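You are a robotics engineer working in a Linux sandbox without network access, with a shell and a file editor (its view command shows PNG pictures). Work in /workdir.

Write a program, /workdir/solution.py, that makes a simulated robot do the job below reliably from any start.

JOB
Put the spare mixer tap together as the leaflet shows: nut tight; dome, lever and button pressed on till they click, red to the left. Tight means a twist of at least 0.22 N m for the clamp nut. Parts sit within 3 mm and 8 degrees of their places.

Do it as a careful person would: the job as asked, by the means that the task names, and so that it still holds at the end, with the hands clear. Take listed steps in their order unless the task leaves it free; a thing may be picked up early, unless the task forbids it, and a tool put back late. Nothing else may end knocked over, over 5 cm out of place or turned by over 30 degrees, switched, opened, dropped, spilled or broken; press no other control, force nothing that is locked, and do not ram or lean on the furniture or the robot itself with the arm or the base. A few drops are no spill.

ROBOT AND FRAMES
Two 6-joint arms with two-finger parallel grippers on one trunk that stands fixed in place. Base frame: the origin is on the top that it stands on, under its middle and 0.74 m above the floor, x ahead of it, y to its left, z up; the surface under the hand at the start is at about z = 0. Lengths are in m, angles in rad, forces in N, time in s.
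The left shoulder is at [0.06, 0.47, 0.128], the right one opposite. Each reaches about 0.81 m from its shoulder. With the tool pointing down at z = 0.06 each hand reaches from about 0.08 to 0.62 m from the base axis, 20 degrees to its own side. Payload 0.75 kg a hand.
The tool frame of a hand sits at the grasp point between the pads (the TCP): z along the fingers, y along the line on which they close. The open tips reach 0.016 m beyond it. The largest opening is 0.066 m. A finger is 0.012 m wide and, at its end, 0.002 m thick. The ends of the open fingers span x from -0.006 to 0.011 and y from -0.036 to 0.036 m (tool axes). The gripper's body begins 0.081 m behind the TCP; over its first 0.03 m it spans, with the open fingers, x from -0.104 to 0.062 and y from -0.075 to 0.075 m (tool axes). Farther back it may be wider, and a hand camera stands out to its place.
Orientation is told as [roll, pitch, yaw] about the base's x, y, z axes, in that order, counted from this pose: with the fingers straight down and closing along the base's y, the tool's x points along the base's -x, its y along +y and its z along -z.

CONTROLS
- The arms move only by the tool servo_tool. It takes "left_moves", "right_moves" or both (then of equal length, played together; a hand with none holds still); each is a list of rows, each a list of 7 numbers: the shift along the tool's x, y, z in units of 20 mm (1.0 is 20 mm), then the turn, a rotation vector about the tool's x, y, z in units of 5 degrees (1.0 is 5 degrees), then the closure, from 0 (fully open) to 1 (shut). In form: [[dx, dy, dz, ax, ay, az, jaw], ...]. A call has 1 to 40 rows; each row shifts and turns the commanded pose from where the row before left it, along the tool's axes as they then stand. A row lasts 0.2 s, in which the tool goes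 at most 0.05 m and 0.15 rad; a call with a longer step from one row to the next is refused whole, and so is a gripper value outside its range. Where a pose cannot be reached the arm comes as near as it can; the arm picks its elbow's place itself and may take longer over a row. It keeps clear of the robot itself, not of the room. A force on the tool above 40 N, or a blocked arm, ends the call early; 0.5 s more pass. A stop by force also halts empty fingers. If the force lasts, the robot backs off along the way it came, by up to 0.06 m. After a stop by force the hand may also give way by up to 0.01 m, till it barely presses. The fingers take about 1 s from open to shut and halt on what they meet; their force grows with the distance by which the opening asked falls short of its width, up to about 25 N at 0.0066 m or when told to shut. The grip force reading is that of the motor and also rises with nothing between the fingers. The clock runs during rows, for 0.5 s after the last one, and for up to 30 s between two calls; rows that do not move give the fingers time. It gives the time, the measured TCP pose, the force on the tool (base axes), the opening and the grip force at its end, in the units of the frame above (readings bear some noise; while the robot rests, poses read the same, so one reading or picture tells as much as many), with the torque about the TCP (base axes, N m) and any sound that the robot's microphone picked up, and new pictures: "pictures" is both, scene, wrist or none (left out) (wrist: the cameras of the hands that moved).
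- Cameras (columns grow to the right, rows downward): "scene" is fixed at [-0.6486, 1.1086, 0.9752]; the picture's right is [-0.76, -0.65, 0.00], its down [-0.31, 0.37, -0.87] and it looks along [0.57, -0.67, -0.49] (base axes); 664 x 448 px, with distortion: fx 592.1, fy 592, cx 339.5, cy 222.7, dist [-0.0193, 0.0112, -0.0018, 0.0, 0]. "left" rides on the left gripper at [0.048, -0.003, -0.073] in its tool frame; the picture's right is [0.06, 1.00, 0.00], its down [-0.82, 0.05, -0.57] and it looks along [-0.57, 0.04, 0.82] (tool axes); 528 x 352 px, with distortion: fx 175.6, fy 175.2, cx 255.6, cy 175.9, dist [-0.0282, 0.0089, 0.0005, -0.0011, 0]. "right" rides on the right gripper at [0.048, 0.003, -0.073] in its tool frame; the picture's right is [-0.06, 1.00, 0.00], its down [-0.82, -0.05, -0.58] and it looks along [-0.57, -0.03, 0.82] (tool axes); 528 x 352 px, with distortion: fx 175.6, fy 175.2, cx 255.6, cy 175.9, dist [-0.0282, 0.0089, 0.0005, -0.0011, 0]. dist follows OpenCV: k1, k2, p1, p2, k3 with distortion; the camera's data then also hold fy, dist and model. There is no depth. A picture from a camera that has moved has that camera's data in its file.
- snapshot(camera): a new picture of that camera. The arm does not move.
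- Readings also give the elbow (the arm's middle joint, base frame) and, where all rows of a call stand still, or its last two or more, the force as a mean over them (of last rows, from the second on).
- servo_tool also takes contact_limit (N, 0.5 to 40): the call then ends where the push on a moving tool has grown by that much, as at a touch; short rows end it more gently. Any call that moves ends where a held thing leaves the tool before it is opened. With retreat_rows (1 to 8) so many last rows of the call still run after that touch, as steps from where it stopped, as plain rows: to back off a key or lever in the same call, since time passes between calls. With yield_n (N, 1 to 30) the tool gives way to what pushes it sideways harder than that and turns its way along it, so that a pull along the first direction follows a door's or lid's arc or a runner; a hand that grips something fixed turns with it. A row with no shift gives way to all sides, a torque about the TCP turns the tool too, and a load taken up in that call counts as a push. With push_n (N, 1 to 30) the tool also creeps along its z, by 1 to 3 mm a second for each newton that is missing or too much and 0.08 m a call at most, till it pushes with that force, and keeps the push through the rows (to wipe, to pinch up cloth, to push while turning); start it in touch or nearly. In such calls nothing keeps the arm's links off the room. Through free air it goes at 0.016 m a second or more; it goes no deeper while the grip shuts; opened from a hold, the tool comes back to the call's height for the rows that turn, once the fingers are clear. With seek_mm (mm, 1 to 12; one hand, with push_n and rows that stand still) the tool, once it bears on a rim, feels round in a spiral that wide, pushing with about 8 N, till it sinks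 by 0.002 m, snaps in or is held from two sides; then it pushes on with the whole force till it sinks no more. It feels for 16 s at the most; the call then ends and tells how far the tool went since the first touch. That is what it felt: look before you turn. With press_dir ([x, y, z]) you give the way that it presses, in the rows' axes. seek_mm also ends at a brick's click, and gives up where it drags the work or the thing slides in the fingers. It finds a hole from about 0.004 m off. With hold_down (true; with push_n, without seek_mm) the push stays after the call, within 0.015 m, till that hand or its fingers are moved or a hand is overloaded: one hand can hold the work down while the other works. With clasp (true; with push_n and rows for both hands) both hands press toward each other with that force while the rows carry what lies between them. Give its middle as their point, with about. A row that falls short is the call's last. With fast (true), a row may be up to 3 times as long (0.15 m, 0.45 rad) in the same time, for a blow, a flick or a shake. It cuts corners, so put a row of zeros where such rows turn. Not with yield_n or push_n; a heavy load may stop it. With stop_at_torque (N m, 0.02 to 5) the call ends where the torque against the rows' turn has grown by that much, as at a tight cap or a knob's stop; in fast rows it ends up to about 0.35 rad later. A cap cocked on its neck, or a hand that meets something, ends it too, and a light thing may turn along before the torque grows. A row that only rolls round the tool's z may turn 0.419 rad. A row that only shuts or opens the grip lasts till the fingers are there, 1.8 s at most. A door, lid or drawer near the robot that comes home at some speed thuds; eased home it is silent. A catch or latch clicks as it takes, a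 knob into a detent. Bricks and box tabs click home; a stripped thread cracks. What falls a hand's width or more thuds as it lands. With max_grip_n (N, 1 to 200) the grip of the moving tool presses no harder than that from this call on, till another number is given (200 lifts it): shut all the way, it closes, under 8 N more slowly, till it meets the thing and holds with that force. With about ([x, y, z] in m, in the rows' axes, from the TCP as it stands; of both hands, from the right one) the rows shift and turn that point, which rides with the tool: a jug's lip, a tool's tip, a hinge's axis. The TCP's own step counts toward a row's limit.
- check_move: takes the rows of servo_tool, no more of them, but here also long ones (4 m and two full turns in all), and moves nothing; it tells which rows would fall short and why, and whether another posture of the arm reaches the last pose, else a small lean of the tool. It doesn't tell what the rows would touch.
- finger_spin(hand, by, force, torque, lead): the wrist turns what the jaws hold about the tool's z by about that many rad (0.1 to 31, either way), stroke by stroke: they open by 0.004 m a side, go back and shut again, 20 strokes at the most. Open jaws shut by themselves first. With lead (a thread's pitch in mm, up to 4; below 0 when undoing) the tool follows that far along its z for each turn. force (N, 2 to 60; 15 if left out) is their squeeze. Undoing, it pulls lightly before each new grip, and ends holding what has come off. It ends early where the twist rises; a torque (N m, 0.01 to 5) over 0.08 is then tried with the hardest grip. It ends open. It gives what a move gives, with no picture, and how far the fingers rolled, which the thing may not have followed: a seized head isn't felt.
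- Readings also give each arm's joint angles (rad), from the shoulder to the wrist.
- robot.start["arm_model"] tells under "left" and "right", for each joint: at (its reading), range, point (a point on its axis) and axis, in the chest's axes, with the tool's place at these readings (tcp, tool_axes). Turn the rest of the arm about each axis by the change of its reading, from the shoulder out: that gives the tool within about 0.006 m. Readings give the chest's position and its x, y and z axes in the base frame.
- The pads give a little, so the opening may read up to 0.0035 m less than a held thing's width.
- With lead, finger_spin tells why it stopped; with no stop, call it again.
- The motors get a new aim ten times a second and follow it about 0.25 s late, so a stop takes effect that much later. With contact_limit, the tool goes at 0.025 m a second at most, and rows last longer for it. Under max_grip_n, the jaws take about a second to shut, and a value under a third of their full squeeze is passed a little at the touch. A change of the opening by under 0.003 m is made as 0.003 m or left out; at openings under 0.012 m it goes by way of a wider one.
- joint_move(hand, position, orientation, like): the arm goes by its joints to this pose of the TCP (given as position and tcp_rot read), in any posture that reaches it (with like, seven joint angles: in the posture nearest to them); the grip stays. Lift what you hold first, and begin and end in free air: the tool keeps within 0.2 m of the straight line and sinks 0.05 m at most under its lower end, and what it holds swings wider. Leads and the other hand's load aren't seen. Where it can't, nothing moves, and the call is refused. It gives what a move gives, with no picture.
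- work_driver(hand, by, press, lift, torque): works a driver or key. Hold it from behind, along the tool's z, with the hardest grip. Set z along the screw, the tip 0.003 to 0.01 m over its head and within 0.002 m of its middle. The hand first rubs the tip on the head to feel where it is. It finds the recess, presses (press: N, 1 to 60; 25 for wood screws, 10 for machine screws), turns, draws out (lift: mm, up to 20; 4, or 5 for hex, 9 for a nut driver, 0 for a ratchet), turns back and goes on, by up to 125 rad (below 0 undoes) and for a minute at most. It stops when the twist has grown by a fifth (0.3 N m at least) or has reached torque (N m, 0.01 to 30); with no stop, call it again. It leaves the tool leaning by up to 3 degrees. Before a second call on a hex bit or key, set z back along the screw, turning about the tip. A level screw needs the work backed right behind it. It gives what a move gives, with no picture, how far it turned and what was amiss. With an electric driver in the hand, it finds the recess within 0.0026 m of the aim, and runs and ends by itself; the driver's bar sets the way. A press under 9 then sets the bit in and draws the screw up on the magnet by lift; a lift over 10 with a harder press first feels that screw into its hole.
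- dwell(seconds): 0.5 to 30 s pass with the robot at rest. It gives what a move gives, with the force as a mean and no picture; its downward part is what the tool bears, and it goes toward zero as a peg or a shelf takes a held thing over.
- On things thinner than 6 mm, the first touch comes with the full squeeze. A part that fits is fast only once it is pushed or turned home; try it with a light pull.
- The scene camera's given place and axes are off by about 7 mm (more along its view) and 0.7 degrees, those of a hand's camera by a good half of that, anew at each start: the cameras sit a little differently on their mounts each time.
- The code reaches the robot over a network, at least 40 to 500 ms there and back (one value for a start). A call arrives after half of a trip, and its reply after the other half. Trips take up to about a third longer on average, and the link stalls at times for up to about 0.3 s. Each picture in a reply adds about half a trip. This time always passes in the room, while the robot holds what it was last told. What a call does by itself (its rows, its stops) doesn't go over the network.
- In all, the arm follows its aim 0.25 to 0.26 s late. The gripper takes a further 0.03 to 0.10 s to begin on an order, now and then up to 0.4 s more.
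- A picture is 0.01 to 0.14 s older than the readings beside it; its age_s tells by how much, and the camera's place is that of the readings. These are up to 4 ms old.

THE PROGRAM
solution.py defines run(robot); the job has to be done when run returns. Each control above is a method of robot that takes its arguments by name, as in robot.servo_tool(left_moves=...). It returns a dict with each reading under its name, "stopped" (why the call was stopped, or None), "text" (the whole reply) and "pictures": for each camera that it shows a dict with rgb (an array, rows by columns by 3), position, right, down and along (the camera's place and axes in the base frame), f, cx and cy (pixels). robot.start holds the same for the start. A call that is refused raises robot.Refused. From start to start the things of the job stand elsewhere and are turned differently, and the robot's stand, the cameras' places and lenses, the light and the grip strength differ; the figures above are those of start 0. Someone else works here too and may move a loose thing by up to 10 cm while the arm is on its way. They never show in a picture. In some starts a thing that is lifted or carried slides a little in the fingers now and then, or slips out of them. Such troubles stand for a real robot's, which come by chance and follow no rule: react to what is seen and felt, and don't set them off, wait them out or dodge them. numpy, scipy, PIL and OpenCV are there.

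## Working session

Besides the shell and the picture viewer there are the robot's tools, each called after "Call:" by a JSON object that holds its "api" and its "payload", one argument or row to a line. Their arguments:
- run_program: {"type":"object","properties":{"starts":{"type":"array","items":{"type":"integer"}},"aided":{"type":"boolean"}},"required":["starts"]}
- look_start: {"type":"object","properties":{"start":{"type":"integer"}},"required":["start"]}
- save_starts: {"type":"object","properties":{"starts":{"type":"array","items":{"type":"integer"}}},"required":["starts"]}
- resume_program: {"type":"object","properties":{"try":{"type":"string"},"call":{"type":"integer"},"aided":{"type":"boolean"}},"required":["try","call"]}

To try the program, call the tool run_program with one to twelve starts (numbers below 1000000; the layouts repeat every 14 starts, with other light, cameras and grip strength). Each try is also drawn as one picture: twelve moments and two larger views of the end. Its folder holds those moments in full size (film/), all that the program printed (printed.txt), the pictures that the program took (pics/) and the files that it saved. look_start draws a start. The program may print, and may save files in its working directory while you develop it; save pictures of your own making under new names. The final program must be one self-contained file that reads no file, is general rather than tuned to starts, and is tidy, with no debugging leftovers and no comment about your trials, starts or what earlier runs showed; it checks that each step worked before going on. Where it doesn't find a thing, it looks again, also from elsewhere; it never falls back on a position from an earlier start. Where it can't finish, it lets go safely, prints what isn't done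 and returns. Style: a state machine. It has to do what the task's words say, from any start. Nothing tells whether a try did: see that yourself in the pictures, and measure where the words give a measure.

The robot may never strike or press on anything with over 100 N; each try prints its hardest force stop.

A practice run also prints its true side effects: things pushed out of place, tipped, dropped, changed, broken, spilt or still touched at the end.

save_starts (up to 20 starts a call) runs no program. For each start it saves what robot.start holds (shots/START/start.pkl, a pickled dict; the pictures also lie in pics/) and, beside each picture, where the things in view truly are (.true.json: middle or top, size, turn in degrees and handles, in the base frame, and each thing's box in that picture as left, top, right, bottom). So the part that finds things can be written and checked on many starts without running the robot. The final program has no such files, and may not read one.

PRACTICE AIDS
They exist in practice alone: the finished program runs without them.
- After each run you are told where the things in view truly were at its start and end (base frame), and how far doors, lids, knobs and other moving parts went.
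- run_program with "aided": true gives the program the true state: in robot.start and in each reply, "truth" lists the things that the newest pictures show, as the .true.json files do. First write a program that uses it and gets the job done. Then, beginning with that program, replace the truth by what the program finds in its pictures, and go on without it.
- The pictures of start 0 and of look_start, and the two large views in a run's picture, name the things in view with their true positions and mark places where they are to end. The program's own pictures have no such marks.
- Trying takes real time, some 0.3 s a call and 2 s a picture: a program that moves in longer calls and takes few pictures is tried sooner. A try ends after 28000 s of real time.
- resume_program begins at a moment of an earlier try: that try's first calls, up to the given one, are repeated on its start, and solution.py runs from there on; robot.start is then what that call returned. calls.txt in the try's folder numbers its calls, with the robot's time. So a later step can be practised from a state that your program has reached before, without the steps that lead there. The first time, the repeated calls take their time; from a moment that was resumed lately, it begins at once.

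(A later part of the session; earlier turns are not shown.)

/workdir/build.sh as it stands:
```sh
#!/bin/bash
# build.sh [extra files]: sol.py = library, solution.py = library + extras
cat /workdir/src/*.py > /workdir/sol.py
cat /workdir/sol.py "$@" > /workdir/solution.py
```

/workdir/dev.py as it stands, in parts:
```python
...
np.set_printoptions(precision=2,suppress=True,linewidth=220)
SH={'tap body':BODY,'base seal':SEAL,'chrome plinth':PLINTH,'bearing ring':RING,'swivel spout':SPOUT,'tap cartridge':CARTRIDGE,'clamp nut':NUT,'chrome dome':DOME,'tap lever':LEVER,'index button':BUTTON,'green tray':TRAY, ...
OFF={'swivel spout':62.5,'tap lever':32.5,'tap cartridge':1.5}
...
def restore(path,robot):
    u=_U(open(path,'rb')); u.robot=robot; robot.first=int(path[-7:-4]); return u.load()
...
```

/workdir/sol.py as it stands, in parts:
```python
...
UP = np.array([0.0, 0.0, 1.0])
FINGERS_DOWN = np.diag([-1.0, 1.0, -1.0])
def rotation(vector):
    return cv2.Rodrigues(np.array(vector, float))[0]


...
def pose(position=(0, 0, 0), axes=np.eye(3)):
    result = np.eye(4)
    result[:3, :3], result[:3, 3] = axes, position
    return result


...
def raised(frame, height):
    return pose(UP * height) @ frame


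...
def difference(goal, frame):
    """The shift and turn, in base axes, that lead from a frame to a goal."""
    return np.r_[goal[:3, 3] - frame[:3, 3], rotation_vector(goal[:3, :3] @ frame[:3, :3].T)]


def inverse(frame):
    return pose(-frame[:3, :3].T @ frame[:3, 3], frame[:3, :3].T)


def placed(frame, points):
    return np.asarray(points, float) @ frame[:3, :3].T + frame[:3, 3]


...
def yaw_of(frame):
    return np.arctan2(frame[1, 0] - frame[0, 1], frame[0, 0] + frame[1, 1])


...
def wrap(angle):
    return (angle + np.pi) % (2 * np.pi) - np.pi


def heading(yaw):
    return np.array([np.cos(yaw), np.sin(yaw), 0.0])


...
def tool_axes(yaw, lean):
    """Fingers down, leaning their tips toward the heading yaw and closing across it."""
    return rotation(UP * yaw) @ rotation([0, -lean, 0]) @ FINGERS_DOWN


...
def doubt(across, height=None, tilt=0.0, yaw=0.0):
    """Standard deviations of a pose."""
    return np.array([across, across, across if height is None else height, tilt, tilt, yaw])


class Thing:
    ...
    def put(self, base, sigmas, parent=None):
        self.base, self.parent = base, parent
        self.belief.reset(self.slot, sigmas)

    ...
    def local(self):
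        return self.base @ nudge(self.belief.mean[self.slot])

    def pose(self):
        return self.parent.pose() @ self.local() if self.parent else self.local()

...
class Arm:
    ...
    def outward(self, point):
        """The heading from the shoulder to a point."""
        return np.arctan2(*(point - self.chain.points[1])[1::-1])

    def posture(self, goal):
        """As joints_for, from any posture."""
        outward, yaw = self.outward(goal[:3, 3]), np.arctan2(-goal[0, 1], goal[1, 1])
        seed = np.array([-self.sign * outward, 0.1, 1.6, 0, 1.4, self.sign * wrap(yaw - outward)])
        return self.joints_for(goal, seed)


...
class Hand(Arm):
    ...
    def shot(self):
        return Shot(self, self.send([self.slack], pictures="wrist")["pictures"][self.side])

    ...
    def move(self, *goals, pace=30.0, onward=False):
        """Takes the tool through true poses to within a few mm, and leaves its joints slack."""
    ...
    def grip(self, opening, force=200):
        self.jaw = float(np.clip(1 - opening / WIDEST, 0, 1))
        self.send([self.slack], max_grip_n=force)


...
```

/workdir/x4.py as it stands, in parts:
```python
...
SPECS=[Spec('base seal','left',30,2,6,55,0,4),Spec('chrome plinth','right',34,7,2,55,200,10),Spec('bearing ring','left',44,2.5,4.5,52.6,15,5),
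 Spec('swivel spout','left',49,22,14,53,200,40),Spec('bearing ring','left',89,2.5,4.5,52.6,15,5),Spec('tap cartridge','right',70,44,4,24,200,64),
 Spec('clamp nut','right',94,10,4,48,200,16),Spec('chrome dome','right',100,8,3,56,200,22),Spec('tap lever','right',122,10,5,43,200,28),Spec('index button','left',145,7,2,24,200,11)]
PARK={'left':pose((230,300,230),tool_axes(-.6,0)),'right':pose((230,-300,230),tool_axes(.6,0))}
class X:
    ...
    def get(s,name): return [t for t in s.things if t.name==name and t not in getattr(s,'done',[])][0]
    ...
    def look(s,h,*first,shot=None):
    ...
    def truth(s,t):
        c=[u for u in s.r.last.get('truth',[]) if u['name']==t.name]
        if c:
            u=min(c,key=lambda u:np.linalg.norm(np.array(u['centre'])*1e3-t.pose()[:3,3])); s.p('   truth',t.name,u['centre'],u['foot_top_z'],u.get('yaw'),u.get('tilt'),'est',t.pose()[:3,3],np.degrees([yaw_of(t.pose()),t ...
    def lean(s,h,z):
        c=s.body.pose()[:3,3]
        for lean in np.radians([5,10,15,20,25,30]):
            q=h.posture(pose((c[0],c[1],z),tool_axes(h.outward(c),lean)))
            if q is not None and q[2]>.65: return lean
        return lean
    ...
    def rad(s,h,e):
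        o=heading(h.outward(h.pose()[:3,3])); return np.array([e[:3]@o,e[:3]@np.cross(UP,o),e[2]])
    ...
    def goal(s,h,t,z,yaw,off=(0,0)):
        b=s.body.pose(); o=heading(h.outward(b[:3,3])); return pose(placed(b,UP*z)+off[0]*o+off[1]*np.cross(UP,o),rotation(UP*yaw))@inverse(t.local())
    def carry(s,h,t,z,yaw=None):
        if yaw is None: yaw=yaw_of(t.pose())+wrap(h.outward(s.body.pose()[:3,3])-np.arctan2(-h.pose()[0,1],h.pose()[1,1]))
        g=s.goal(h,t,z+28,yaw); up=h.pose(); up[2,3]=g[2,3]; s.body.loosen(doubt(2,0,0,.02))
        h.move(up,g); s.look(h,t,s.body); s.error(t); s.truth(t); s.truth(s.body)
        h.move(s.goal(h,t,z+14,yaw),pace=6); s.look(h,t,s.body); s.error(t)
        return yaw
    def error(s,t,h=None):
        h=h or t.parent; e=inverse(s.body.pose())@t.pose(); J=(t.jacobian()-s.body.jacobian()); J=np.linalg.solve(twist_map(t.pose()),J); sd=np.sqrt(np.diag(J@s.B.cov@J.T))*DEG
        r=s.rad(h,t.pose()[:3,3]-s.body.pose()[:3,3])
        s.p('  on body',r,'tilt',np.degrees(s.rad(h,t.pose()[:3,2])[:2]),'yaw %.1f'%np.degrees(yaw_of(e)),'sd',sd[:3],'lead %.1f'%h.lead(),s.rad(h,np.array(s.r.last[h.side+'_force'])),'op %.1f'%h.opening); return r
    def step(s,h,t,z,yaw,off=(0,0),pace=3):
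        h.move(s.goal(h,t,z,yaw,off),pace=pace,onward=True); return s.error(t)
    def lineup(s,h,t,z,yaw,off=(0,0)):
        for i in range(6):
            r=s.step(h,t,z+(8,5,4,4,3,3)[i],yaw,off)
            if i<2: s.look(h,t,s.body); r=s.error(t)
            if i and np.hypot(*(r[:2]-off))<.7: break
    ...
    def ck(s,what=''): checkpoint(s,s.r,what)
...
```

```bash
cd /workdir && cat runs/035_start0/log.txt; ls runs/035_start0 runs/035_start0/pics | grep -v json| tr '\n' ' '
```

```text
28 t=44 guess [247.71 183.06  42.31] 12.8975306249584
29 t=45 look l {'tray': 0.94, 'body': 0.61, 'seal': 0.74, 'ring': 0.98} cam moved [ 0.36 -0.05 -0.28 -0.01 -0.05 -0.07]
29 t=45    truth base seal [0.248, 0.182, 0.043] [0.03, 0.056] -88.0 17 est [248.83 181.76  40.17] [-58.49  18.29]
30 t=46 look l {'tray': 0.88, 'body': 0.63, 'seal': 0.72, 'ring': 0.98} cam moved [-0.01 -0.04 -0.07  0.   -0.02  0.  ]
30 t=46    truth base seal [0.248, 0.182, 0.043] [0.03, 0.056] -88.0 18 est [248.92 181.82  40.18] [-58.47  18.3 ]
32 t=54 q [ 1.04  0.14  1.92 -0.06  0.18 -1.55] [ 1.41 -0.19  2.08 -0.52  1.48  0.49]
34 t=60 look r {'tray': 0.75, 'body': 0.84} cam moved [-0.36 -2.23 -2.71 -0.44  0.11 -0.09]
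36 t=66 look l {'tray': 0.95, 'body': 0.73, 'seal': 0.22} cam moved [-0.38 -1.01 -0.32 -0.16  0.62 -0.48]
36 t=66   on body [ -0.71  -1.15 137.41] tilt [0.24 0.16] yaw 2.5 sd [0.25 0.48 0.4 ] lead 1.6 [-0.38 -0.24  0.3 ] op 5.8
36 t=66    truth base seal [0.34, 0.017, 0.117] [0.08, 0.154] -157.0 85 est [351.53  -3.93 137.43] [-150.92    0.29]
36 t=66    truth tap body [0.352, -0.004, 0.054] [0.0, 0.108] -153.0 0 est [352.89  -3.93   0.02] [-153.46    0.08]
38 t=69 look l {'tray': 0.97, 'body': 0.72, 'seal': 0.13} cam moved [-0.16 -0.03  0.14  0.05  0.11 -0.07]
38 t=69   on body [  1.18   1.32 123.96] tilt [ 0.01 -0.08] yaw 3.1 sd [0.23 0.47 0.39] lead 1.9 [ 3.   -1.04 -0.9 ] op 5.8
39 t=71   on body [ -0.51   0.58 114.84] tilt [-0.03 -0.16] yaw 3.1 sd [0.38 0.55 0.49] lead 0.7 [ 4.83 -0.16 -0.1 ] op 5.8
40 t=72 look l {'tray': 0.93, 'body': 0.7, 'seal': 0.11} cam moved [-0.42 -0.17 -0.19 -0.01  0.02 -0.05]
40 t=72   on body [ -0.79   0.01 114.67] tilt [-0.03 -0.13] yaw 3.1 sd [0.23 0.47 0.38] lead 0.7 [ 5.03 -0.98 -1.7 ] op 5.8
41 t=73   on body [ -0.47  -2.03 114.74] tilt [-0.08 -0.25] yaw 2.4 sd [0.37 0.54 0.47] lead 2.4 [-0.63 -1.02 -1.4 ] op 5.8
42 t=74 look l {'tray': 0.95, 'body': 0.74, 'seal': 0.22} cam moved [ 0.1   0.03  0.03 -0.02  0.04 -0.  ]
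42 t=74   on body [ -0.5   -1.88 114.92] tilt [-0.08 -0.22] yaw 2.5 sd [0.22 0.46 0.38] lead 2.5 [-0.17  0.69 -1.2 ] op 5.8
43 t=76   on body [  0.27   0.22 113.53] tilt [-0.2  0.3] yaw 3.2 sd [0.32 0.51 0.44] lead 3.9 [ 3.91 -1.47  2.  ] op 5.8
44 t=76    truth base seal [0.34, 0.017, 0.092] [0.055, 0.129] -156.0 87 est [353.22  -4.18 113.57] [-150.16    0.37]
CHECKPOINT 44 
45 t=78   on body [  0.06   0.33 107.07] tilt [0.18 0.  ] yaw 2.9 sd [0.34 0.53 0.46] lead 2.0 [ 3.83 -0.84  1.2 ] op 5.8
46 t=79    truth base seal [0.34, 0.018, 0.086] [0.049, 0.123] -156.0 88 est [353.2   -3.94 107.11] [-150.43    0.18]
47 t=80   on body [ -0.07   0.88 107.1 ] tilt [ 0.17 -0.02] yaw 3.1 sd [0.39 0.55 0.49] lead 2.2 [ 6.8  -0.79  1.9 ] op 5.8
48 t=81    truth base seal [0.34, 0.018, 0.086] [0.049, 0.123] -155.0 87 est [353.6   -3.54 107.14] [-150.28    0.17]
49 t=82   on body [  0.23   0.06 107.29] tilt [-0.46 -0.19] yaw 2.5 sd [0.44 0.59 0.54] lead 4.3 [ 1.56 -0.14 -0.6 ] op 5.8
50 t=83    truth base seal [0.34, 0.017, 0.086] [0.049, 0.123] -156.0 87 est [353.06  -4.23 107.33] [-150.87    0.5 ]
51 t=84 look l {'tray': 0.98, 'body': 0.66, 'seal': 0.09} cam moved [-0.5  -0.37 -0.09  0.02  0.03 -0.05]
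51 t=84   on body [  0.12  -0.62 107.13] tilt [-0.37 -0.07] yaw 2.6 sd [0.23 0.47 0.38] lead 4.3 [ 1.8  -1.46 -0.1 ] op 5.8
53 t=86    truth base seal [0.342, 0.017, 0.06] [0.023, 0.097] -152.0 90 est [353.59  -4.36 107.85] [-150.64    0.62]
runs/035_start0: calls.txt ck_044.pkl film film.png log.pkl log.txt o_029.jpg o_030.jpg o_034.jpg o_036.jpg o_038.jpg o_040.jpg o_042.jpg o_051.jpg pics printed.txt solution.py  runs/035_start0/pics: 037_left.png 038_left.png 039_left.png 045_right.png 049_left.png 051_left.png 054_left.png 056_left.png 058_right.png 061_right.png 063_right.png 066_right.png 067_left.png 069_right.png 070_left.png 
```

```bash
cd /workdir && cat > y.py <<'EOF'
def wall_axes(n,th,h,c):
    z=-n*np.sin(th)-UP*np.cos(th); y=n*np.cos(th)-UP*np.sin(th); x=np.cross(y,z)
    sg=-np.sign(x@heading(h.outward(c))); return np.column_stack([sg*x,sg*y,z]),sg
def run2(robot):
    s=X(robot); h,o=s.H['left'],s.H['right']; t=s.get('base seal'); c=t.pose()[:3,3]
    o.move(PARK['right'])
    h.move(pose(c+[0,0,110],tool_axes(h.outward(c),0))); s.look(h,t)
    ty=yaw_of(s.get('green tray').pose()); a=h.outward(c)-np.pi/2; a=ty+np.round((a-ty)/np.radians(30))*np.radians(30); n=heading(a)
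    def tr():
        u=[u for u in robot.last['truth'] if u['name']=='base seal']; return (u[0]['centre'],u[0]['tilt']) if u else None
    th=np.radians(30); R,sg=wall_axes(n,th,h,c); w=24
    def at(r,z): return pose(t.pose()[:3,3]*[1,1,0]+n*r+UP*z-R@[3,sg*w/2,16.5],R)
    def tip():
        p=placed(h.pose(),[3,sg*h.opening/2,16.5])-t.pose()[:3,3]*[1,1,0]; return np.array([p@n,p@np.cross(UP,n),p[2]])
    h.jaw=1-w/66; h.move(at(45,50)); s.look(h,t); s.p(tip()); h.move(at(34,22),pace=8); s.look(h,t); s.p(tip())
    for r,z in [(30,8),(23.5,7.5)]:
        h.move(at(r,z),pace=3,onward=True); s.p((r,z),tip())
    h.move(at(23.5,13),at(18,18),pace=2,onward=True); s.p(tip()); h.shot(); s.p(tr())
    h.move(at(24,20),at(26,35),pace=4)
    w=20; h.jaw=1-w/66; R,sg=wall_axes(n,0,h,c); h.move(at(28,35)); 
    t.put(pose(c-n*6+UP*1.5,rotation(np.cross(n,UP)*.08)),doubt(3,1,.04,0)); s.look(h,t); s.truth(t); s.ck()
    h.move(at(24+w/2,22),pace=4,onward=True); s.look(h,t); s.p(tip())
    h.move(at(24+w/2,15),pace=3,onward=True); s.p(tip())
    h.grip(0,15); s.p(h.opening,tip()); h.shot(); s.p(tr())
    h.move(raised(h.pose(),30),pace=6); 
    t.put(pose([3,-sg*24,16.5],FINGERS_DOWN),doubt(2,2,.06,0),h); s.look(h,t); s.truth(t); s.p(h.opening,t.local()[:3,3]); s.ck()
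EOF
./build.sh dev.py x4.py y.py
```

```text
(no output)
```

Call:
{"api": "run_program", "payload": {
  "starts": [0,1,3],
  "aided": true
}}

```text
start 0: the program ran to its end; ended at 38 s after 21 calls; force stops 0; side effects: mixer seal is still touched; picture: runs/036_start0/film.png
truly, at the start (base frame, m): tap body middle [0.352, -0.004, 0.054], turned -153.0 degrees; base seal middle [0.241, 0.176, 0.014], turned -89.0 degrees; chrome plinth middle [0.249, -0.229, 0.009], turned -91.0 degrees; bearing ring middle [0.329, 0.177, 0.015], turned -89.0 degrees; swivel spout middle [0.36, 0.266, 0.033], turned -89.0 degrees; bearing ring middle [0.417, 0.179, 0.015], turned -89.0 degrees; tap cartridge middle [0.422, -0.32, 0.036], turned -91.0 degrees; clamp nut middle [0.337, -0.23, 0.012], turned -91.0 degrees; chrome dome middle [0.425, -0.232, 0.015], turned -91.0 degrees; tap lever middle [0.288, -0.318, 0.018], turned -91.0 degrees; index button middle [0.2, 0.373, 0.006], turned -87.0 degrees; green tray middle [0.328, 0.221, 0.013], turned -89.0 degrees; yellow tray middle [0.336, -0.274, 0.006], turned -91.0 degrees; tap leaflet middle [0.607, 0.014, 0.133], turned -90.0 degrees
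truly, at the end (base frame, m): tap body middle [0.352, -0.004, 0.054], turned -153.0 degrees; base seal middle [0.246, 0.182, 0.05], turned -87.0 degrees; chrome plinth middle [0.249, -0.229, 0.009], turned -91.0 degrees; bearing ring middle [0.329, 0.177, 0.015], turned -89.0 degrees; swivel spout middle [0.359, 0.266, 0.033], turned -89.0 degrees; bearing ring middle [0.417, 0.179, 0.015], turned -89.0 degrees; tap cartridge middle [0.422, -0.32, 0.036], turned -91.0 degrees; clamp nut middle [0.337, -0.23, 0.012], turned -91.0 degrees; chrome dome middle [0.425, -0.232, 0.015], turned -91.0 degrees; tap lever middle [0.288, -0.318, 0.018], turned -91.0 degrees; green tray middle [0.328, 0.221, 0.013], turned -89.0 degrees; yellow tray middle [0.336, -0.274, 0.006], turned -91.0 degrees; yellow tea towel middle [0.288, -0.587, 0.028], its own corners [[0.285, -0.63, 0.001], [0.256, -0.708, 0.001], [0.338, -0.592, 0.001], [0.334, -0.453, 0.001]], 19% lying open; tap leaflet middle [0.607, 0.014, 0.133], turned -90.0 degrees

start 1: the program ran to its end; ended at 40 s after 21 calls; force stops 0; side effects: mixer seal is still touched; picture: runs/036_start1/film.png
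truly, at the start (base frame, m): tap body middle [0.29, -0.002, 0.054], turned 135.0 degrees; base seal middle [0.249, 0.197, 0.014], turned -91.0 degrees; chrome plinth middle [0.252, -0.218, 0.009], turned -89.0 degrees; bearing ring middle [0.337, 0.196, 0.015], turned -91.0 degrees; swivel spout middle [0.371, 0.283, 0.033], turned -91.0 degrees; bearing ring middle [0.425, 0.194, 0.015], turned -91.0 degrees; tap cartridge middle [0.428, -0.303, 0.036], turned -89.0 degrees; clamp nut middle [0.34, -0.216, 0.012], turned -89.0 degrees; chrome dome middle [0.428, -0.214, 0.015], turned -89.0 degrees; tap lever middle [0.294, -0.305, 0.018], turned -89.0 degrees; index button middle [0.26, 0.381, 0.006], turned 152.0 degrees; yellow tray middle [0.341, -0.26, 0.006], turned -89.0 degrees; green tray middle [0.337, 0.24, 0.013], turned -91.0 degrees; tap leaflet middle [0.604, -0.001, 0.133], turned -90.0 degrees; yellow tea towel middle [0.288, -0.587, 0.028], its own corners [[0.285, -0.63, 0.001], [0.256, -0.708, 0.001], [0.338, -0.592, 0.001], [0.334, -0.452, 0.001]], 19% lying open
truly, at the end (base frame, m): tap body middle [0.29, -0.002, 0.054], turned 135.0 degrees; base seal middle [0.255, 0.203, 0.05], turned -92.0 degrees; chrome plinth middle [0.252, -0.218, 0.009], turned -89.0 degrees; bearing ring middle [0.337, 0.196, 0.015], turned -91.0 degrees; swivel spout middle [0.371, 0.283, 0.033], turned -91.0 degrees; bearing ring middle [0.425, 0.194, 0.015], turned -91.0 degrees; tap cartridge middle [0.428, -0.303, 0.036], turned -89.0 degrees; clamp nut middle [0.34, -0.216, 0.012], turned -89.0 degrees; chrome dome middle [0.428, -0.214, 0.015], turned -89.0 degrees; tap lever middle [0.294, -0.305, 0.018], turned -89.0 degrees; index button middle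 [0.26, 0.381, 0.006], turned 152.0 degrees; green tray middle [0.337, 0.24, 0.013], turned -91.0 degrees; yellow tray middle [0.341, -0.26, 0.006], turned -89.0 degrees; yellow tea towel middle [0.288, -0.587, 0.028], its own corners [[0.285, -0.63, 0.001], [0.256, -0.708, 0.001], [0.338, -0.592, 0.001], [0.334, -0.452, 0.001]], 19% lying open; tap leaflet middle [0.604, -0.001, 0.133], turned -90.0 degrees

start 3: the program ran to its end; ended at 40 s after 21 calls; force stops 0; side effects: mixer seal is still touched; picture: runs/036_start3/film.png
truly, at the start (base frame, m): tap body middle [0.282, 0.0, 0.054], turned -130.0 degrees; base seal middle [0.252, 0.191, 0.014], turned -90.0 degrees; chrome plinth middle [0.252, -0.221, 0.009], turned -90.0 degrees; bearing ring middle [0.34, 0.191, 0.015], turned -90.0 degrees; swivel spout middle [0.372, 0.279, 0.033], turned -90.0 degrees; bearing ring middle [0.428, 0.191, 0.015], turned -90.0 degrees; tap cartridge middle [0.427, -0.309, 0.036], turned -90.0 degrees; clamp nut middle [0.34, -0.221, 0.012], turned -90.0 degrees; chrome dome middle [0.428, -0.221, 0.015], turned -90.0 degrees; tap lever middle [0.292, -0.309, 0.018], turned -90.0 degrees; index button middle [0.271, 0.378, 0.006], turned 40.0 degrees; green tray middle [0.34, 0.235, 0.013], turned -90.0 degrees; yellow tray middle [0.34, -0.265, 0.006], turned -90.0 degrees; tap leaflet middle [0.606, -0.002, 0.133], turned -87.0 degrees
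truly, at the end (base frame, m): tap body middle [0.282, 0.0, 0.054], turned -130.0 degrees; base seal middle [0.258, 0.197, 0.049], turned -88.0 degrees; chrome plinth middle [0.252, -0.221, 0.009], turned -90.0 degrees; bearing ring middle [0.34, 0.191, 0.015], turned -90.0 degrees; swivel spout middle [0.372, 0.279, 0.033], turned -90.0 degrees; bearing ring middle [0.428, 0.191, 0.015], turned -90.0 degrees; tap cartridge middle [0.427, -0.309, 0.036], turned -90.0 degrees; clamp nut middle [0.34, -0.221, 0.012], turned -90.0 degrees; chrome dome middle [0.428, -0.221, 0.015], turned -90.0 degrees; tap lever middle [0.292, -0.309, 0.018], turned -90.0 degrees; index button middle [0.271, 0.378, 0.006], turned 40.0 degrees; green tray middle [0.34, 0.235, 0.013], turned -90.0 degrees; yellow tray middle [0.34, -0.265, 0.006], turned -90.0 degrees; yellow tea towel middle [0.288, -0.587, 0.028], its own corners [[0.285, -0.63, 0.001], [0.256, -0.708, 0.001], [0.338, -0.592, 0.001], [0.334, -0.453, 0.001]], 19% lying open; tap leaflet middle [0.606, -0.002, 0.133], turned -87.0 degrees
```

```bash
cd /workdir && for d in runs/036*; do echo $d; cut -c1-190 $d/log.txt; done
```

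```text
runs/036_start0
0 t=0 look l {'tray': 0.93, 'body': 0.83} cam moved [ 2.65  8.01  1.35  0.68  0.89 -0.2 ]
0 t=0 look r {'tray': 0.97, 'body': 0.85} cam moved [ 2.73 -3.97  7.44  0.82  3.1  -1.12]
3 t=7 look l {'tray': 1.0, 'body': 0.83, 'seal': 0.74} cam moved [ 3.55 -1.49 -0.73  0.36  0.32 -0.44]
5 t=10 look l {'tray': 0.95, 'body': 0.8, 'seal': 0.66} cam moved [ 1.88  0.81  0.2  -0.01 -0.21 -0.15]
5 t=10 [42.3   1.47 51.71]
7 t=14 look l {'tray': 0.87, 'body': 0.9, 'seal': 0.55, 'ring': 1.0} cam moved [ 0.2  -0.05  0.6   0.09  0.02 -0.08]
7 t=14 [32.78 -0.32 23.23]
8 t=16 (30, 8) [30.23  0.45  7.34]
9 t=18 (23.5, 7.5) [23.98 -0.13  6.55]
10 t=21 [18.49  0.06 18.59]
11 t=22 ([0.247, 0.18, 0.014], 17)
14 t=27 look l {'tray': 1.0, 'body': 0.93, 'seal': 0.51, 'ring': 1.0} cam moved [ 0.68 -0.9   0.74  0.28  0.32  0.12]
14 t=27    truth base seal [0.247, 0.18, 0.014] [0.001, 0.027] -87.0 17 est [247.72 180.51  14.41] [0.07 6.82]
CHECKPOINT 14 
16 t=30 look l {'tray': 1.0, 'body': 0.94, 'seal': 0.55, 'ring': 0.9} cam moved [ 0.   -0.06  0.34  0.09  0.04 -0.03]
16 t=30 [32.42  1.44 23.5 ]
17 t=32 [34.56 -1.32 15.1 ]
18 t=34 5.4 [27.23 -1.13 15.2 ]
19 t=34 ([0.246, 0.181, 0.021], 4)
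21 t=38 look l {'tray': 1.0, 'body': 0.91, 'seal': 0.86, 'ring': 0.92} cam moved [ 0.31  0.05  0.12  0.02  0.02 -0.1 ]
21 t=38    truth base seal [0.246, 0.182, 0.05] [0.045, 0.054] -87.0 4 est [246.88 181.41  47.01] [-59.2    3.28]
21 t=38 5.4 [ 2.65 24.2  14.  ]
CHECKPOINT 21 
runs/036_start1
0 t=0 look l {'tray': 0.71, 'body': 0.87} cam moved [-1.44  5.96  0.73 -0.25  0.06 -4.92]
0 t=0 look r {'tray': 1.0, 'body': 0.95} cam moved [-0.32  6.03  1.23 -1.47 -1.65 -0.02]
3 t=7 look l {'tray': 0.98, 'body': 0.81, 'seal': 0.68} cam moved [ 1.69 -1.82  0.19 -0.12 -0.02 -0.39]
5 t=10 look l {'tray': 0.92, 'body': 0.82, 'seal': 0.71} cam moved [ 0.09 -0.25 -1.06  0.57  0.07 -0.14]
5 t=10 [42.77 -0.83 50.22]
7 t=14 look l {'tray': 0.9, 'body': 0.91, 'seal': 0.61, 'ring': 1.0} cam moved [ 0.32 -0.34  0.29  0.08  0.03 -0.01]
7 t=14 [31.98 -1.32 22.63]
8 t=16 (30, 8) [29.74  0.43  7.45]
9 t=18 (23.5, 7.5) [24.38 -0.19  6.63]
10 t=21 [17.69 -0.46 18.2 ]
11 t=22 ([0.256, 0.202, 0.014], 16)
14 t=28 look l {'tray': 0.95, 'body': 0.91, 'seal': 0.65, 'ring': 0.94} cam moved [-0.01 -0.37  1.06  0.18  0.01  0.09]
14 t=28    truth base seal [0.256, 0.202, 0.014] [0.001, 0.026] -90.0 16 est [255.95 202.39  14.03] [0.07 8.93]
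CHECKPOINT 14 
16 t=31 look l {'tray': 1.0, 'body': 0.9, 'seal': 0.64, 'ring': 0.88} cam moved [-0.14 -0.02  0.22  0.07  0.01 -0.01]
16 t=31 [33.84 -0.07 22.47]
17 t=33 [33.79 -0.24 14.61]
18 t=36 4.7 [26.32 -0.19 14.69]
19 t=37 ([0.256, 0.202, 0.021], 4)
21 t=40 look l {'tray': 1.0, 'body': 0.88, 'seal': 0.93, 'ring': 0.94} cam moved [ 0.37 -0.2  -0.15  0.04  0.05 -0.03]
21 t=40    truth base seal [0.255, 0.203, 0.05] [0.046, 0.054] -92.0 3 est [255.91 203.67  47.78] [-60.94   3.19]
21 t=40 4.7 [ 2.88 24.29 12.64]
CHECKPOINT 21 
runs/036_start3
0 t=0 look l {'tray': 0.93, 'body': 0.86} cam moved [-2.17 -2.8  -4.51  0.01 -2.21  0.29]
0 t=0 look r {'tray': 1.0, 'body': 0.81} cam moved [-0.17  3.89  2.9  -2.27 -0.52  0.41]
3 t=7 look l {'tray': 1.0, 'body': 0.89, 'seal': 0.7} cam moved [ 0.54  0.18 -0.26 -0.01  0.15  0.01]
5 t=10 look l {'tray': 0.95, 'body': 0.88, 'seal': 0.71} cam moved [ 0.78  0.51 -0.83  0.41 -0.11 -0.08]
5 t=10 [42.87 -1.13 49.84]
7 t=13 look l {'tray': 0.89, 'body': 0.88, 'seal': 0.61, 'ring': 1.0} cam moved [-0.01 -0.22  0.36  0.07  0.01 -0.05]
7 t=13 [32.78 -1.08 21.02]
8 t=16 (30, 8) [30.4  -0.24  8.3 ]
9 t=18 (23.5, 7.5) [23.87 -0.19  5.67]
10 t=21 [18.61  0.51 19.13]
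11 t=22 ([0.258, 0.195, 0.014], 15)
14 t=28 look l {'tray': 1.0, 'body': 0.95, 'seal': 0.92, 'ring': 0.96} cam moved [ 0.06 -0.34  0.8   0.16  0.14  0.17]
14 t=28    truth base seal [0.258, 0.195, 0.014] [0.002, 0.026] -88.0 15 est [257.24 195.79  12.32] [ 0.03 14.98]
CHECKPOINT 14 
16 t=31 look l {'tray': 1.0, 'body': 0.93, 'seal': 0.88, 'ring': 0.6} cam moved [-0.08  0.07  0.22  0.03 -0.04 -0.05]
16 t=31 [34.61 -0.14 22.62]
17 t=33 [32.79  0.05 15.3 ]
18 t=35 5.0 [25.55  0.09 15.42]
19 t=36 ([0.258, 0.196, 0.02], 1)
21 t=39 look l {'tray': 1.0, 'seal': 0.88, 'ring': 0.88} cam moved [-0.04 -0.22 -0.03  0.    0.06  0.02]
21 t=39    truth base seal [0.258, 0.197, 0.049] [0.046, 0.052] -88.0 1 est [258.5  197.32  46.77] [-59.62   2.12]
21 t=39 5.0 [ 3.22 24.16 14.32]
CHECKPOINT 21 
```

```bash
cd /workdir && cat > y.py <<'EOF'
def run2(robot):
    import glob
    s=restore('/workdir/runs/036_start0/ck_021.pkl',robot); h,o=s.H['left'],s.H['right']; t=s.get('base seal'); sp=SPECS[0]
    b=s.body.pose()[:3,3]; out=h.outward(b)
    g=h.pose(); yaw=yaw_of(t.pose())+wrap(out-np.arctan2(-g[0,1],g[1,1]))
    s.p('q',h.posture(s.goal(h,t,140,yaw)),h.joints)
    o.move(pose(b+[-30,-70,125],tool_axes(1.2,.9))); s.look(o,s.body)
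    s.carry(h,t,110,yaw); s.lineup(h,t,108,yaw); o.shot(); s.truth(t); s.ck()
    s.step(h,t,110.5,yaw); o.shot(); s.look(h,t,s.body); s.error(t); s.p(t.local()[:3,3],placed(h.pose(),[3,0,16.5]))
    h.grip(14); o.shot(); s.truth(t); h.shot(); s.ck()
EOF
./build.sh dev.py x4.py y.py
```

```text
(no output)
```

Call:
{"api": "resume_program", "payload": {
  "try": "036_start0",
  "call": 21,
  "aided": true
}}

```text
start 0: the program ran to its end; ended at 43 s after 2 calls; force stops 0; side effects: mixer seal is still touched; picture: runs/037_start0/film.png
truly, at the start (base frame, m): tap body middle [0.352, -0.004, 0.054], turned -153.0 degrees; base seal middle [0.241, 0.176, 0.014], turned -89.0 degrees; chrome plinth middle [0.249, -0.229, 0.009], turned -91.0 degrees; bearing ring middle [0.329, 0.177, 0.015], turned -89.0 degrees; swivel spout middle [0.36, 0.266, 0.033], turned -89.0 degrees; bearing ring middle [0.417, 0.179, 0.015], turned -89.0 degrees; tap cartridge middle [0.422, -0.32, 0.036], turned -91.0 degrees; clamp nut middle [0.337, -0.23, 0.012], turned -91.0 degrees; chrome dome middle [0.425, -0.232, 0.015], turned -91.0 degrees; tap lever middle [0.288, -0.318, 0.018], turned -91.0 degrees; index button middle [0.2, 0.373, 0.006], turned -87.0 degrees; green tray middle [0.328, 0.221, 0.013], turned -89.0 degrees; yellow tray middle [0.336, -0.274, 0.006], turned -91.0 degrees; tap leaflet middle [0.607, 0.014, 0.133], turned -90.0 degrees
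truly, at the end (base frame, m): tap body middle [0.352, -0.004, 0.054], turned -153.0 degrees; base seal middle [0.246, 0.182, 0.05], turned -87.0 degrees; chrome plinth middle [0.249, -0.229, 0.009], turned -91.0 degrees; bearing ring middle [0.329, 0.177, 0.015], turned -89.0 degrees; swivel spout middle [0.359, 0.266, 0.033], turned -89.0 degrees; bearing ring middle [0.417, 0.179, 0.015], turned -89.0 degrees; tap cartridge middle [0.422, -0.32, 0.036], turned -91.0 degrees; clamp nut middle [0.337, -0.23, 0.012], turned -91.0 degrees; chrome dome middle [0.425, -0.232, 0.015], turned -91.0 degrees; tap lever middle [0.288, -0.318, 0.018], turned -91.0 degrees; green tray middle [0.328, 0.221, 0.013], turned -89.0 degrees; yellow tray middle [0.336, -0.274, 0.006], turned -91.0 degrees; tap leaflet middle [0.607, 0.014, 0.133], turned -90.0 degrees
```

```bash
cd /workdir && d=runs/037_start0; cut -c1-170 $d/log.txt; ls $d $d/pics | grep -v json| tr '\n' ' '
```

```text
21 t=38 q None [ 1.09  0.1   2.03 -0.01  0.98  0.07]
23 t=43 look r {'tray': 0.83, 'body': 0.88} cam moved [ 0.35 -3.69 -2.29 -0.15  0.25 -0.16]
Traceback (most recent call last):
  File "solution.py", line 923, in run
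    try: run2(robot)
         ~~~~^^^^^^^
  File "solution.py", line 933, in run2
    s.carry(h,t,110,yaw); s.lineup(h,t,108,yaw); o.shot(); s.truth(t); s.ck()
    ~~~~~~~^^^^^^^^^^^^^
  File "solution.py", line 902, in carry
    h.move(up,g); s.look(h,t,s.body); s.error(t); s.truth(t); s.truth(s.body)
    ~~~~~~^^^^^^
  File "solution.py", line 633, in move
    path += self.path(path[-1], self.aim(goal), pace)
                                ~~~~~~~~^^^^^^
  File "solution.py", line 626, in aim
    raise Trouble(f"a pose is out of the {self.side} hand's reach")
<run_path>.Trouble: a pose is out of the left hand's reach

runs/037_start0: calls.txt film film.png log.pkl log.txt o_023.jpg pics printed.txt solution.py  runs/037_start0/pics: 028_left.png 031_right.png 
```

```bash
cd /workdir && cat > y.py <<'EOF'
def wall_axes(n,th,h,c,lean=0):
    z=-n*np.sin(th)-UP*np.cos(th); y=n*np.cos(th)-UP*np.sin(th); x=np.cross(y,z)
    sg=-np.sign(x@heading(h.outward(c))); return np.column_stack([sg*x,sg*y,z])@rotation([0,-lean,0]),sg
def pick_seal(s):
    robot=s.r; h=s.H['left']; t=s.get('base seal'); c=t.pose()[:3,3]; lean=s.lean(h,140); p=s.p; s.p=lambda *a:0
    h.jaw=0.; h.move(pose(c+[0,0,110],tool_axes(h.outward(c),0))); s.look(h,t)
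    ty=yaw_of(s.get('green tray').pose()); a=h.outward(c)-np.pi/2; a=ty+np.round((a-ty)/np.radians(30))*np.radians(30); n=heading(a)
    R,sg=wall_axes(n,np.radians(30),h,c); w=24
    def at(r,z): return pose(t.pose()[:3,3]*[1,1,0]+n*r+UP*z-R@[3,sg*w/2,16.5],R)
    h.jaw=1-w/66; h.move(at(45,50)); s.look(h,t); h.move(at(34,22),pace=8); s.look(h,t)
    for r,z in [(30,8),(23.5,7.5)]: h.move(at(r,z),pace=3,onward=True)
    h.move(at(23.5,13),at(18,18),pace=2,onward=True); c=t.pose()[:3,3]
    h.move(at(24,20),at(26,35),pace=4)
    w=20; h.jaw=1-w/66; R,sg=wall_axes(n,0,h,c,lean); h.move(at(28,35)); s.p=p
    t.put(pose(c-n*7.5,rotation(np.cross(n,UP)*.27)),doubt(2,1.5,.07,0)); s.look(h,t); s.truth(t)
    def wall(dz): return pose(placed(t.pose(),24*n+UP*2)+UP*dz-R@[4,0,16.5],R)
    h.move(wall(6),pace=4,onward=True); s.look(h,t); s.truth(t)
    h.move(wall(-2),pace=3,onward=True); s.p('lean',np.degrees(lean),s.rad(h,difference(wall(-2),h.pose())))
    h.grip(0,15); 
    loc=pose([4,0,14.5],rotation([0,lean,0])@FINGERS_DOWN)@pose([0,-sg*24,-2]); h.move(raised(h.pose(),40),pace=8)
    t.put(loc,doubt(2,2,.06,0),h); s.look(h,t); s.truth(t); s.p(h.opening,t.local()[:3,3],placed(inverse(t.pose())@h.pose(),[[8,0,17.5],[-1.7,0,16]])[:,2]); s.ck()
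    return h,t
def run2(robot):
    s=X(robot); o=s.H['right']; b=s.body.pose()[:3,3]; s.H['left'].move(PARK['left'])
    if abs(b[0]-352)<2:
      for yaw in (0,.26,.52):
        R=tool_axes(o.outward(b)+yaw,.2); o.move(pose(b+UP*150,R)); s.look(o,s.body)
        for z in (103,84,70):
            o.move(pose(b+UP*z-R@[3,0,14],R),pace=8); o.grip(0,3); s.p('body',z,o.opening,robot.last['right_gripper_force']); o.grip(66)
      o.move(pose(b+UP*150,R))
    o.move(PARK['right'])
    h,t=pick_seal(s); out=h.outward(b)
    o.move(pose(b+[-30,-70,125],tool_axes(1.2,.9))); s.look(o,s.body)
    yaw=s.carry(h,t,110); s.lineup(h,t,108,yaw); o.shot(); s.truth(t); s.ck()
    low=placed(inverse(t.pose())@h.pose(),[[8,0,17.5],[-1.7,0,16]])[:,2].min()
    s.step(h,t,108-min(low,0),yaw); o.shot(); s.look(h,t,s.body); s.error(t)
    h.grip(14); o.shot(); s.truth(t); h.shot(); s.ck()
EOF
./build.sh dev.py x4.py y.py
```

```text
(no output)
```

Call:
{"api": "run_program", "payload": {
  "starts": [0,1,3],
  "aided": true
}}

```text
start 0: the program ran to its end; ended at 130 s after 72 calls; force stops 0; side effects: none; picture: runs/038_start0/film.png
truly, at the start (base frame, m): tap body middle [0.352, -0.004, 0.054], turned -153.0 degrees; base seal middle [0.241, 0.176, 0.014], turned -89.0 degrees; chrome plinth middle [0.249, -0.229, 0.009], turned -91.0 degrees; bearing ring middle [0.329, 0.177, 0.015], turned -89.0 degrees; swivel spout middle [0.36, 0.266, 0.033], turned -89.0 degrees; bearing ring middle [0.417, 0.179, 0.015], turned -89.0 degrees; tap cartridge middle [0.422, -0.32, 0.036], turned -91.0 degrees; clamp nut middle [0.337, -0.23, 0.012], turned -91.0 degrees; chrome dome middle [0.425, -0.232, 0.015], turned -91.0 degrees; tap lever middle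 [0.288, -0.318, 0.018], turned -91.0 degrees; index button middle [0.2, 0.373, 0.006], turned -87.0 degrees; green tray middle [0.328, 0.221, 0.013], turned -89.0 degrees; yellow tray middle [0.336, -0.274, 0.006], turned -91.0 degrees; tap leaflet middle [0.607, 0.014, 0.133], turned -90.0 degrees
truly, at the end (base frame, m): tap body middle [0.352, -0.004, 0.054], turned -153.0 degrees; base seal middle [0.353, -0.004, 0.108], turned -90.0 degrees; chrome plinth middle [0.249, -0.229, 0.009], turned -91.0 degrees; bearing ring middle [0.329, 0.177, 0.015], turned -89.0 degrees; swivel spout middle [0.36, 0.266, 0.033], turned -89.0 degrees; bearing ring middle [0.417, 0.179, 0.015], turned -89.0 degrees; tap cartridge middle [0.422, -0.32, 0.036], turned -91.0 degrees; clamp nut middle [0.337, -0.23, 0.012], turned -91.0 degrees; chrome dome middle [0.425, -0.232, 0.015], turned -91.0 degrees; tap lever middle [0.288, -0.318, 0.018], turned -91.0 degrees; index button middle [0.2, 0.373, 0.006], turned -87.0 degrees; yellow tray middle [0.336, -0.274, 0.006], turned -91.0 degrees; green tray middle [0.328, 0.221, 0.013], turned -89.0 degrees; tap leaflet middle [0.607, 0.014, 0.133], turned -90.0 degrees

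start 1: the program ran to its end; ended at 68 s after 38 calls; force stops 0; side effects: none; picture: runs/038_start1/film.png
truly, at the start (base frame, m): tap body middle [0.29, -0.002, 0.054], turned 135.0 degrees; base seal middle [0.249, 0.197, 0.014], turned -91.0 degrees; chrome plinth middle [0.252, -0.218, 0.009], turned -89.0 degrees; bearing ring middle [0.337, 0.196, 0.015], turned -91.0 degrees; swivel spout middle [0.371, 0.283, 0.033], turned -91.0 degrees; bearing ring middle [0.425, 0.194, 0.015], turned -91.0 degrees; tap cartridge middle [0.428, -0.303, 0.036], turned -89.0 degrees; clamp nut middle [0.34, -0.216, 0.012], turned -89.0 degrees; chrome dome middle [0.428, -0.214, 0.015], turned -89.0 degrees; tap lever middle [0.294, -0.305, 0.018], turned -89.0 degrees; index button middle [0.26, 0.381, 0.006], turned 152.0 degrees; yellow tray middle [0.341, -0.26, 0.006], turned -89.0 degrees; green tray middle [0.337, 0.24, 0.013], turned -91.0 degrees; tap leaflet middle [0.604, -0.001, 0.133], turned -90.0 degrees; yellow tea towel middle [0.288, -0.587, 0.028], its own corners [[0.285, -0.63, 0.001], [0.256, -0.708, 0.001], [0.338, -0.592, 0.001], [0.334, -0.452, 0.001]], 19% lying open
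truly, at the end (base frame, m): tap body middle [0.29, -0.002, 0.054], turned 135.0 degrees; base seal middle [0.29, -0.002, 0.109], turned -94.0 degrees; chrome plinth middle [0.252, -0.218, 0.009], turned -89.0 degrees; bearing ring middle [0.337, 0.196, 0.015], turned -91.0 degrees; swivel spout middle [0.371, 0.283, 0.033], turned -91.0 degrees; bearing ring middle [0.425, 0.194, 0.015], turned -91.0 degrees; tap cartridge middle [0.428, -0.303, 0.036], turned -89.0 degrees; clamp nut middle [0.34, -0.216, 0.012], turned -89.0 degrees; chrome dome middle [0.428, -0.214, 0.015], turned -89.0 degrees; tap lever middle [0.294, -0.305, 0.018], turned -89.0 degrees; index button middle [0.26, 0.381, 0.006], turned 152.0 degrees; yellow tray middle [0.341, -0.26, 0.006], turned -89.0 degrees; green tray middle [0.338, 0.24, 0.013], turned -91.0 degrees; tap leaflet middle [0.604, -0.001, 0.133], turned -90.0 degrees

start 3: the program ran to its end; ended at 67 s after 38 calls; force stops 0; side effects: none; picture: runs/038_start3/film.png
truly, at the start (base frame, m): tap body middle [0.282, 0.0, 0.054], turned -130.0 degrees; base seal middle [0.252, 0.191, 0.014], turned -90.0 degrees; chrome plinth middle [0.252, -0.221, 0.009], turned -90.0 degrees; bearing ring middle [0.34, 0.191, 0.015], turned -90.0 degrees; swivel spout middle [0.372, 0.279, 0.033], turned -90.0 degrees; bearing ring middle [0.428, 0.191, 0.015], turned -90.0 degrees; tap cartridge middle [0.427, -0.309, 0.036], turned -90.0 degrees; clamp nut middle [0.34, -0.221, 0.012], turned -90.0 degrees; chrome dome middle [0.428, -0.221, 0.015], turned -90.0 degrees; tap lever middle [0.292, -0.309, 0.018], turned -90.0 degrees; index button middle [0.271, 0.378, 0.006], turned 40.0 degrees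; green tray middle [0.34, 0.235, 0.013], turned -90.0 degrees; yellow tray middle [0.34, -0.265, 0.006], turned -90.0 degrees; tap leaflet middle [0.606, -0.002, 0.133], turned -87.0 degrees
truly, at the end (base frame, m): tap body middle [0.282, 0.0, 0.054], turned -130.0 degrees; base seal middle [0.284, -0.001, 0.104], turned -101.0 degrees; chrome plinth middle [0.252, -0.221, 0.009], turned -90.0 degrees; bearing ring middle [0.34, 0.191, 0.015], turned -90.0 degrees; swivel spout middle [0.372, 0.279, 0.033], turned -90.0 degrees; bearing ring middle [0.428, 0.191, 0.015], turned -90.0 degrees; tap cartridge middle [0.427, -0.309, 0.036], turned -90.0 degrees; clamp nut middle [0.34, -0.221, 0.012], turned -90.0 degrees; chrome dome middle [0.428, -0.221, 0.015], turned -90.0 degrees; tap lever middle [0.292, -0.309, 0.018], turned -90.0 degrees; index button middle [0.271, 0.378, 0.006], turned 40.0 degrees; yellow tray middle [0.34, -0.265, 0.006], turned -90.0 degrees; green tray middle [0.34, 0.235, 0.013], turned -90.0 degrees; tap leaflet middle [0.606, -0.002, 0.133], turned -87.0 degrees
```

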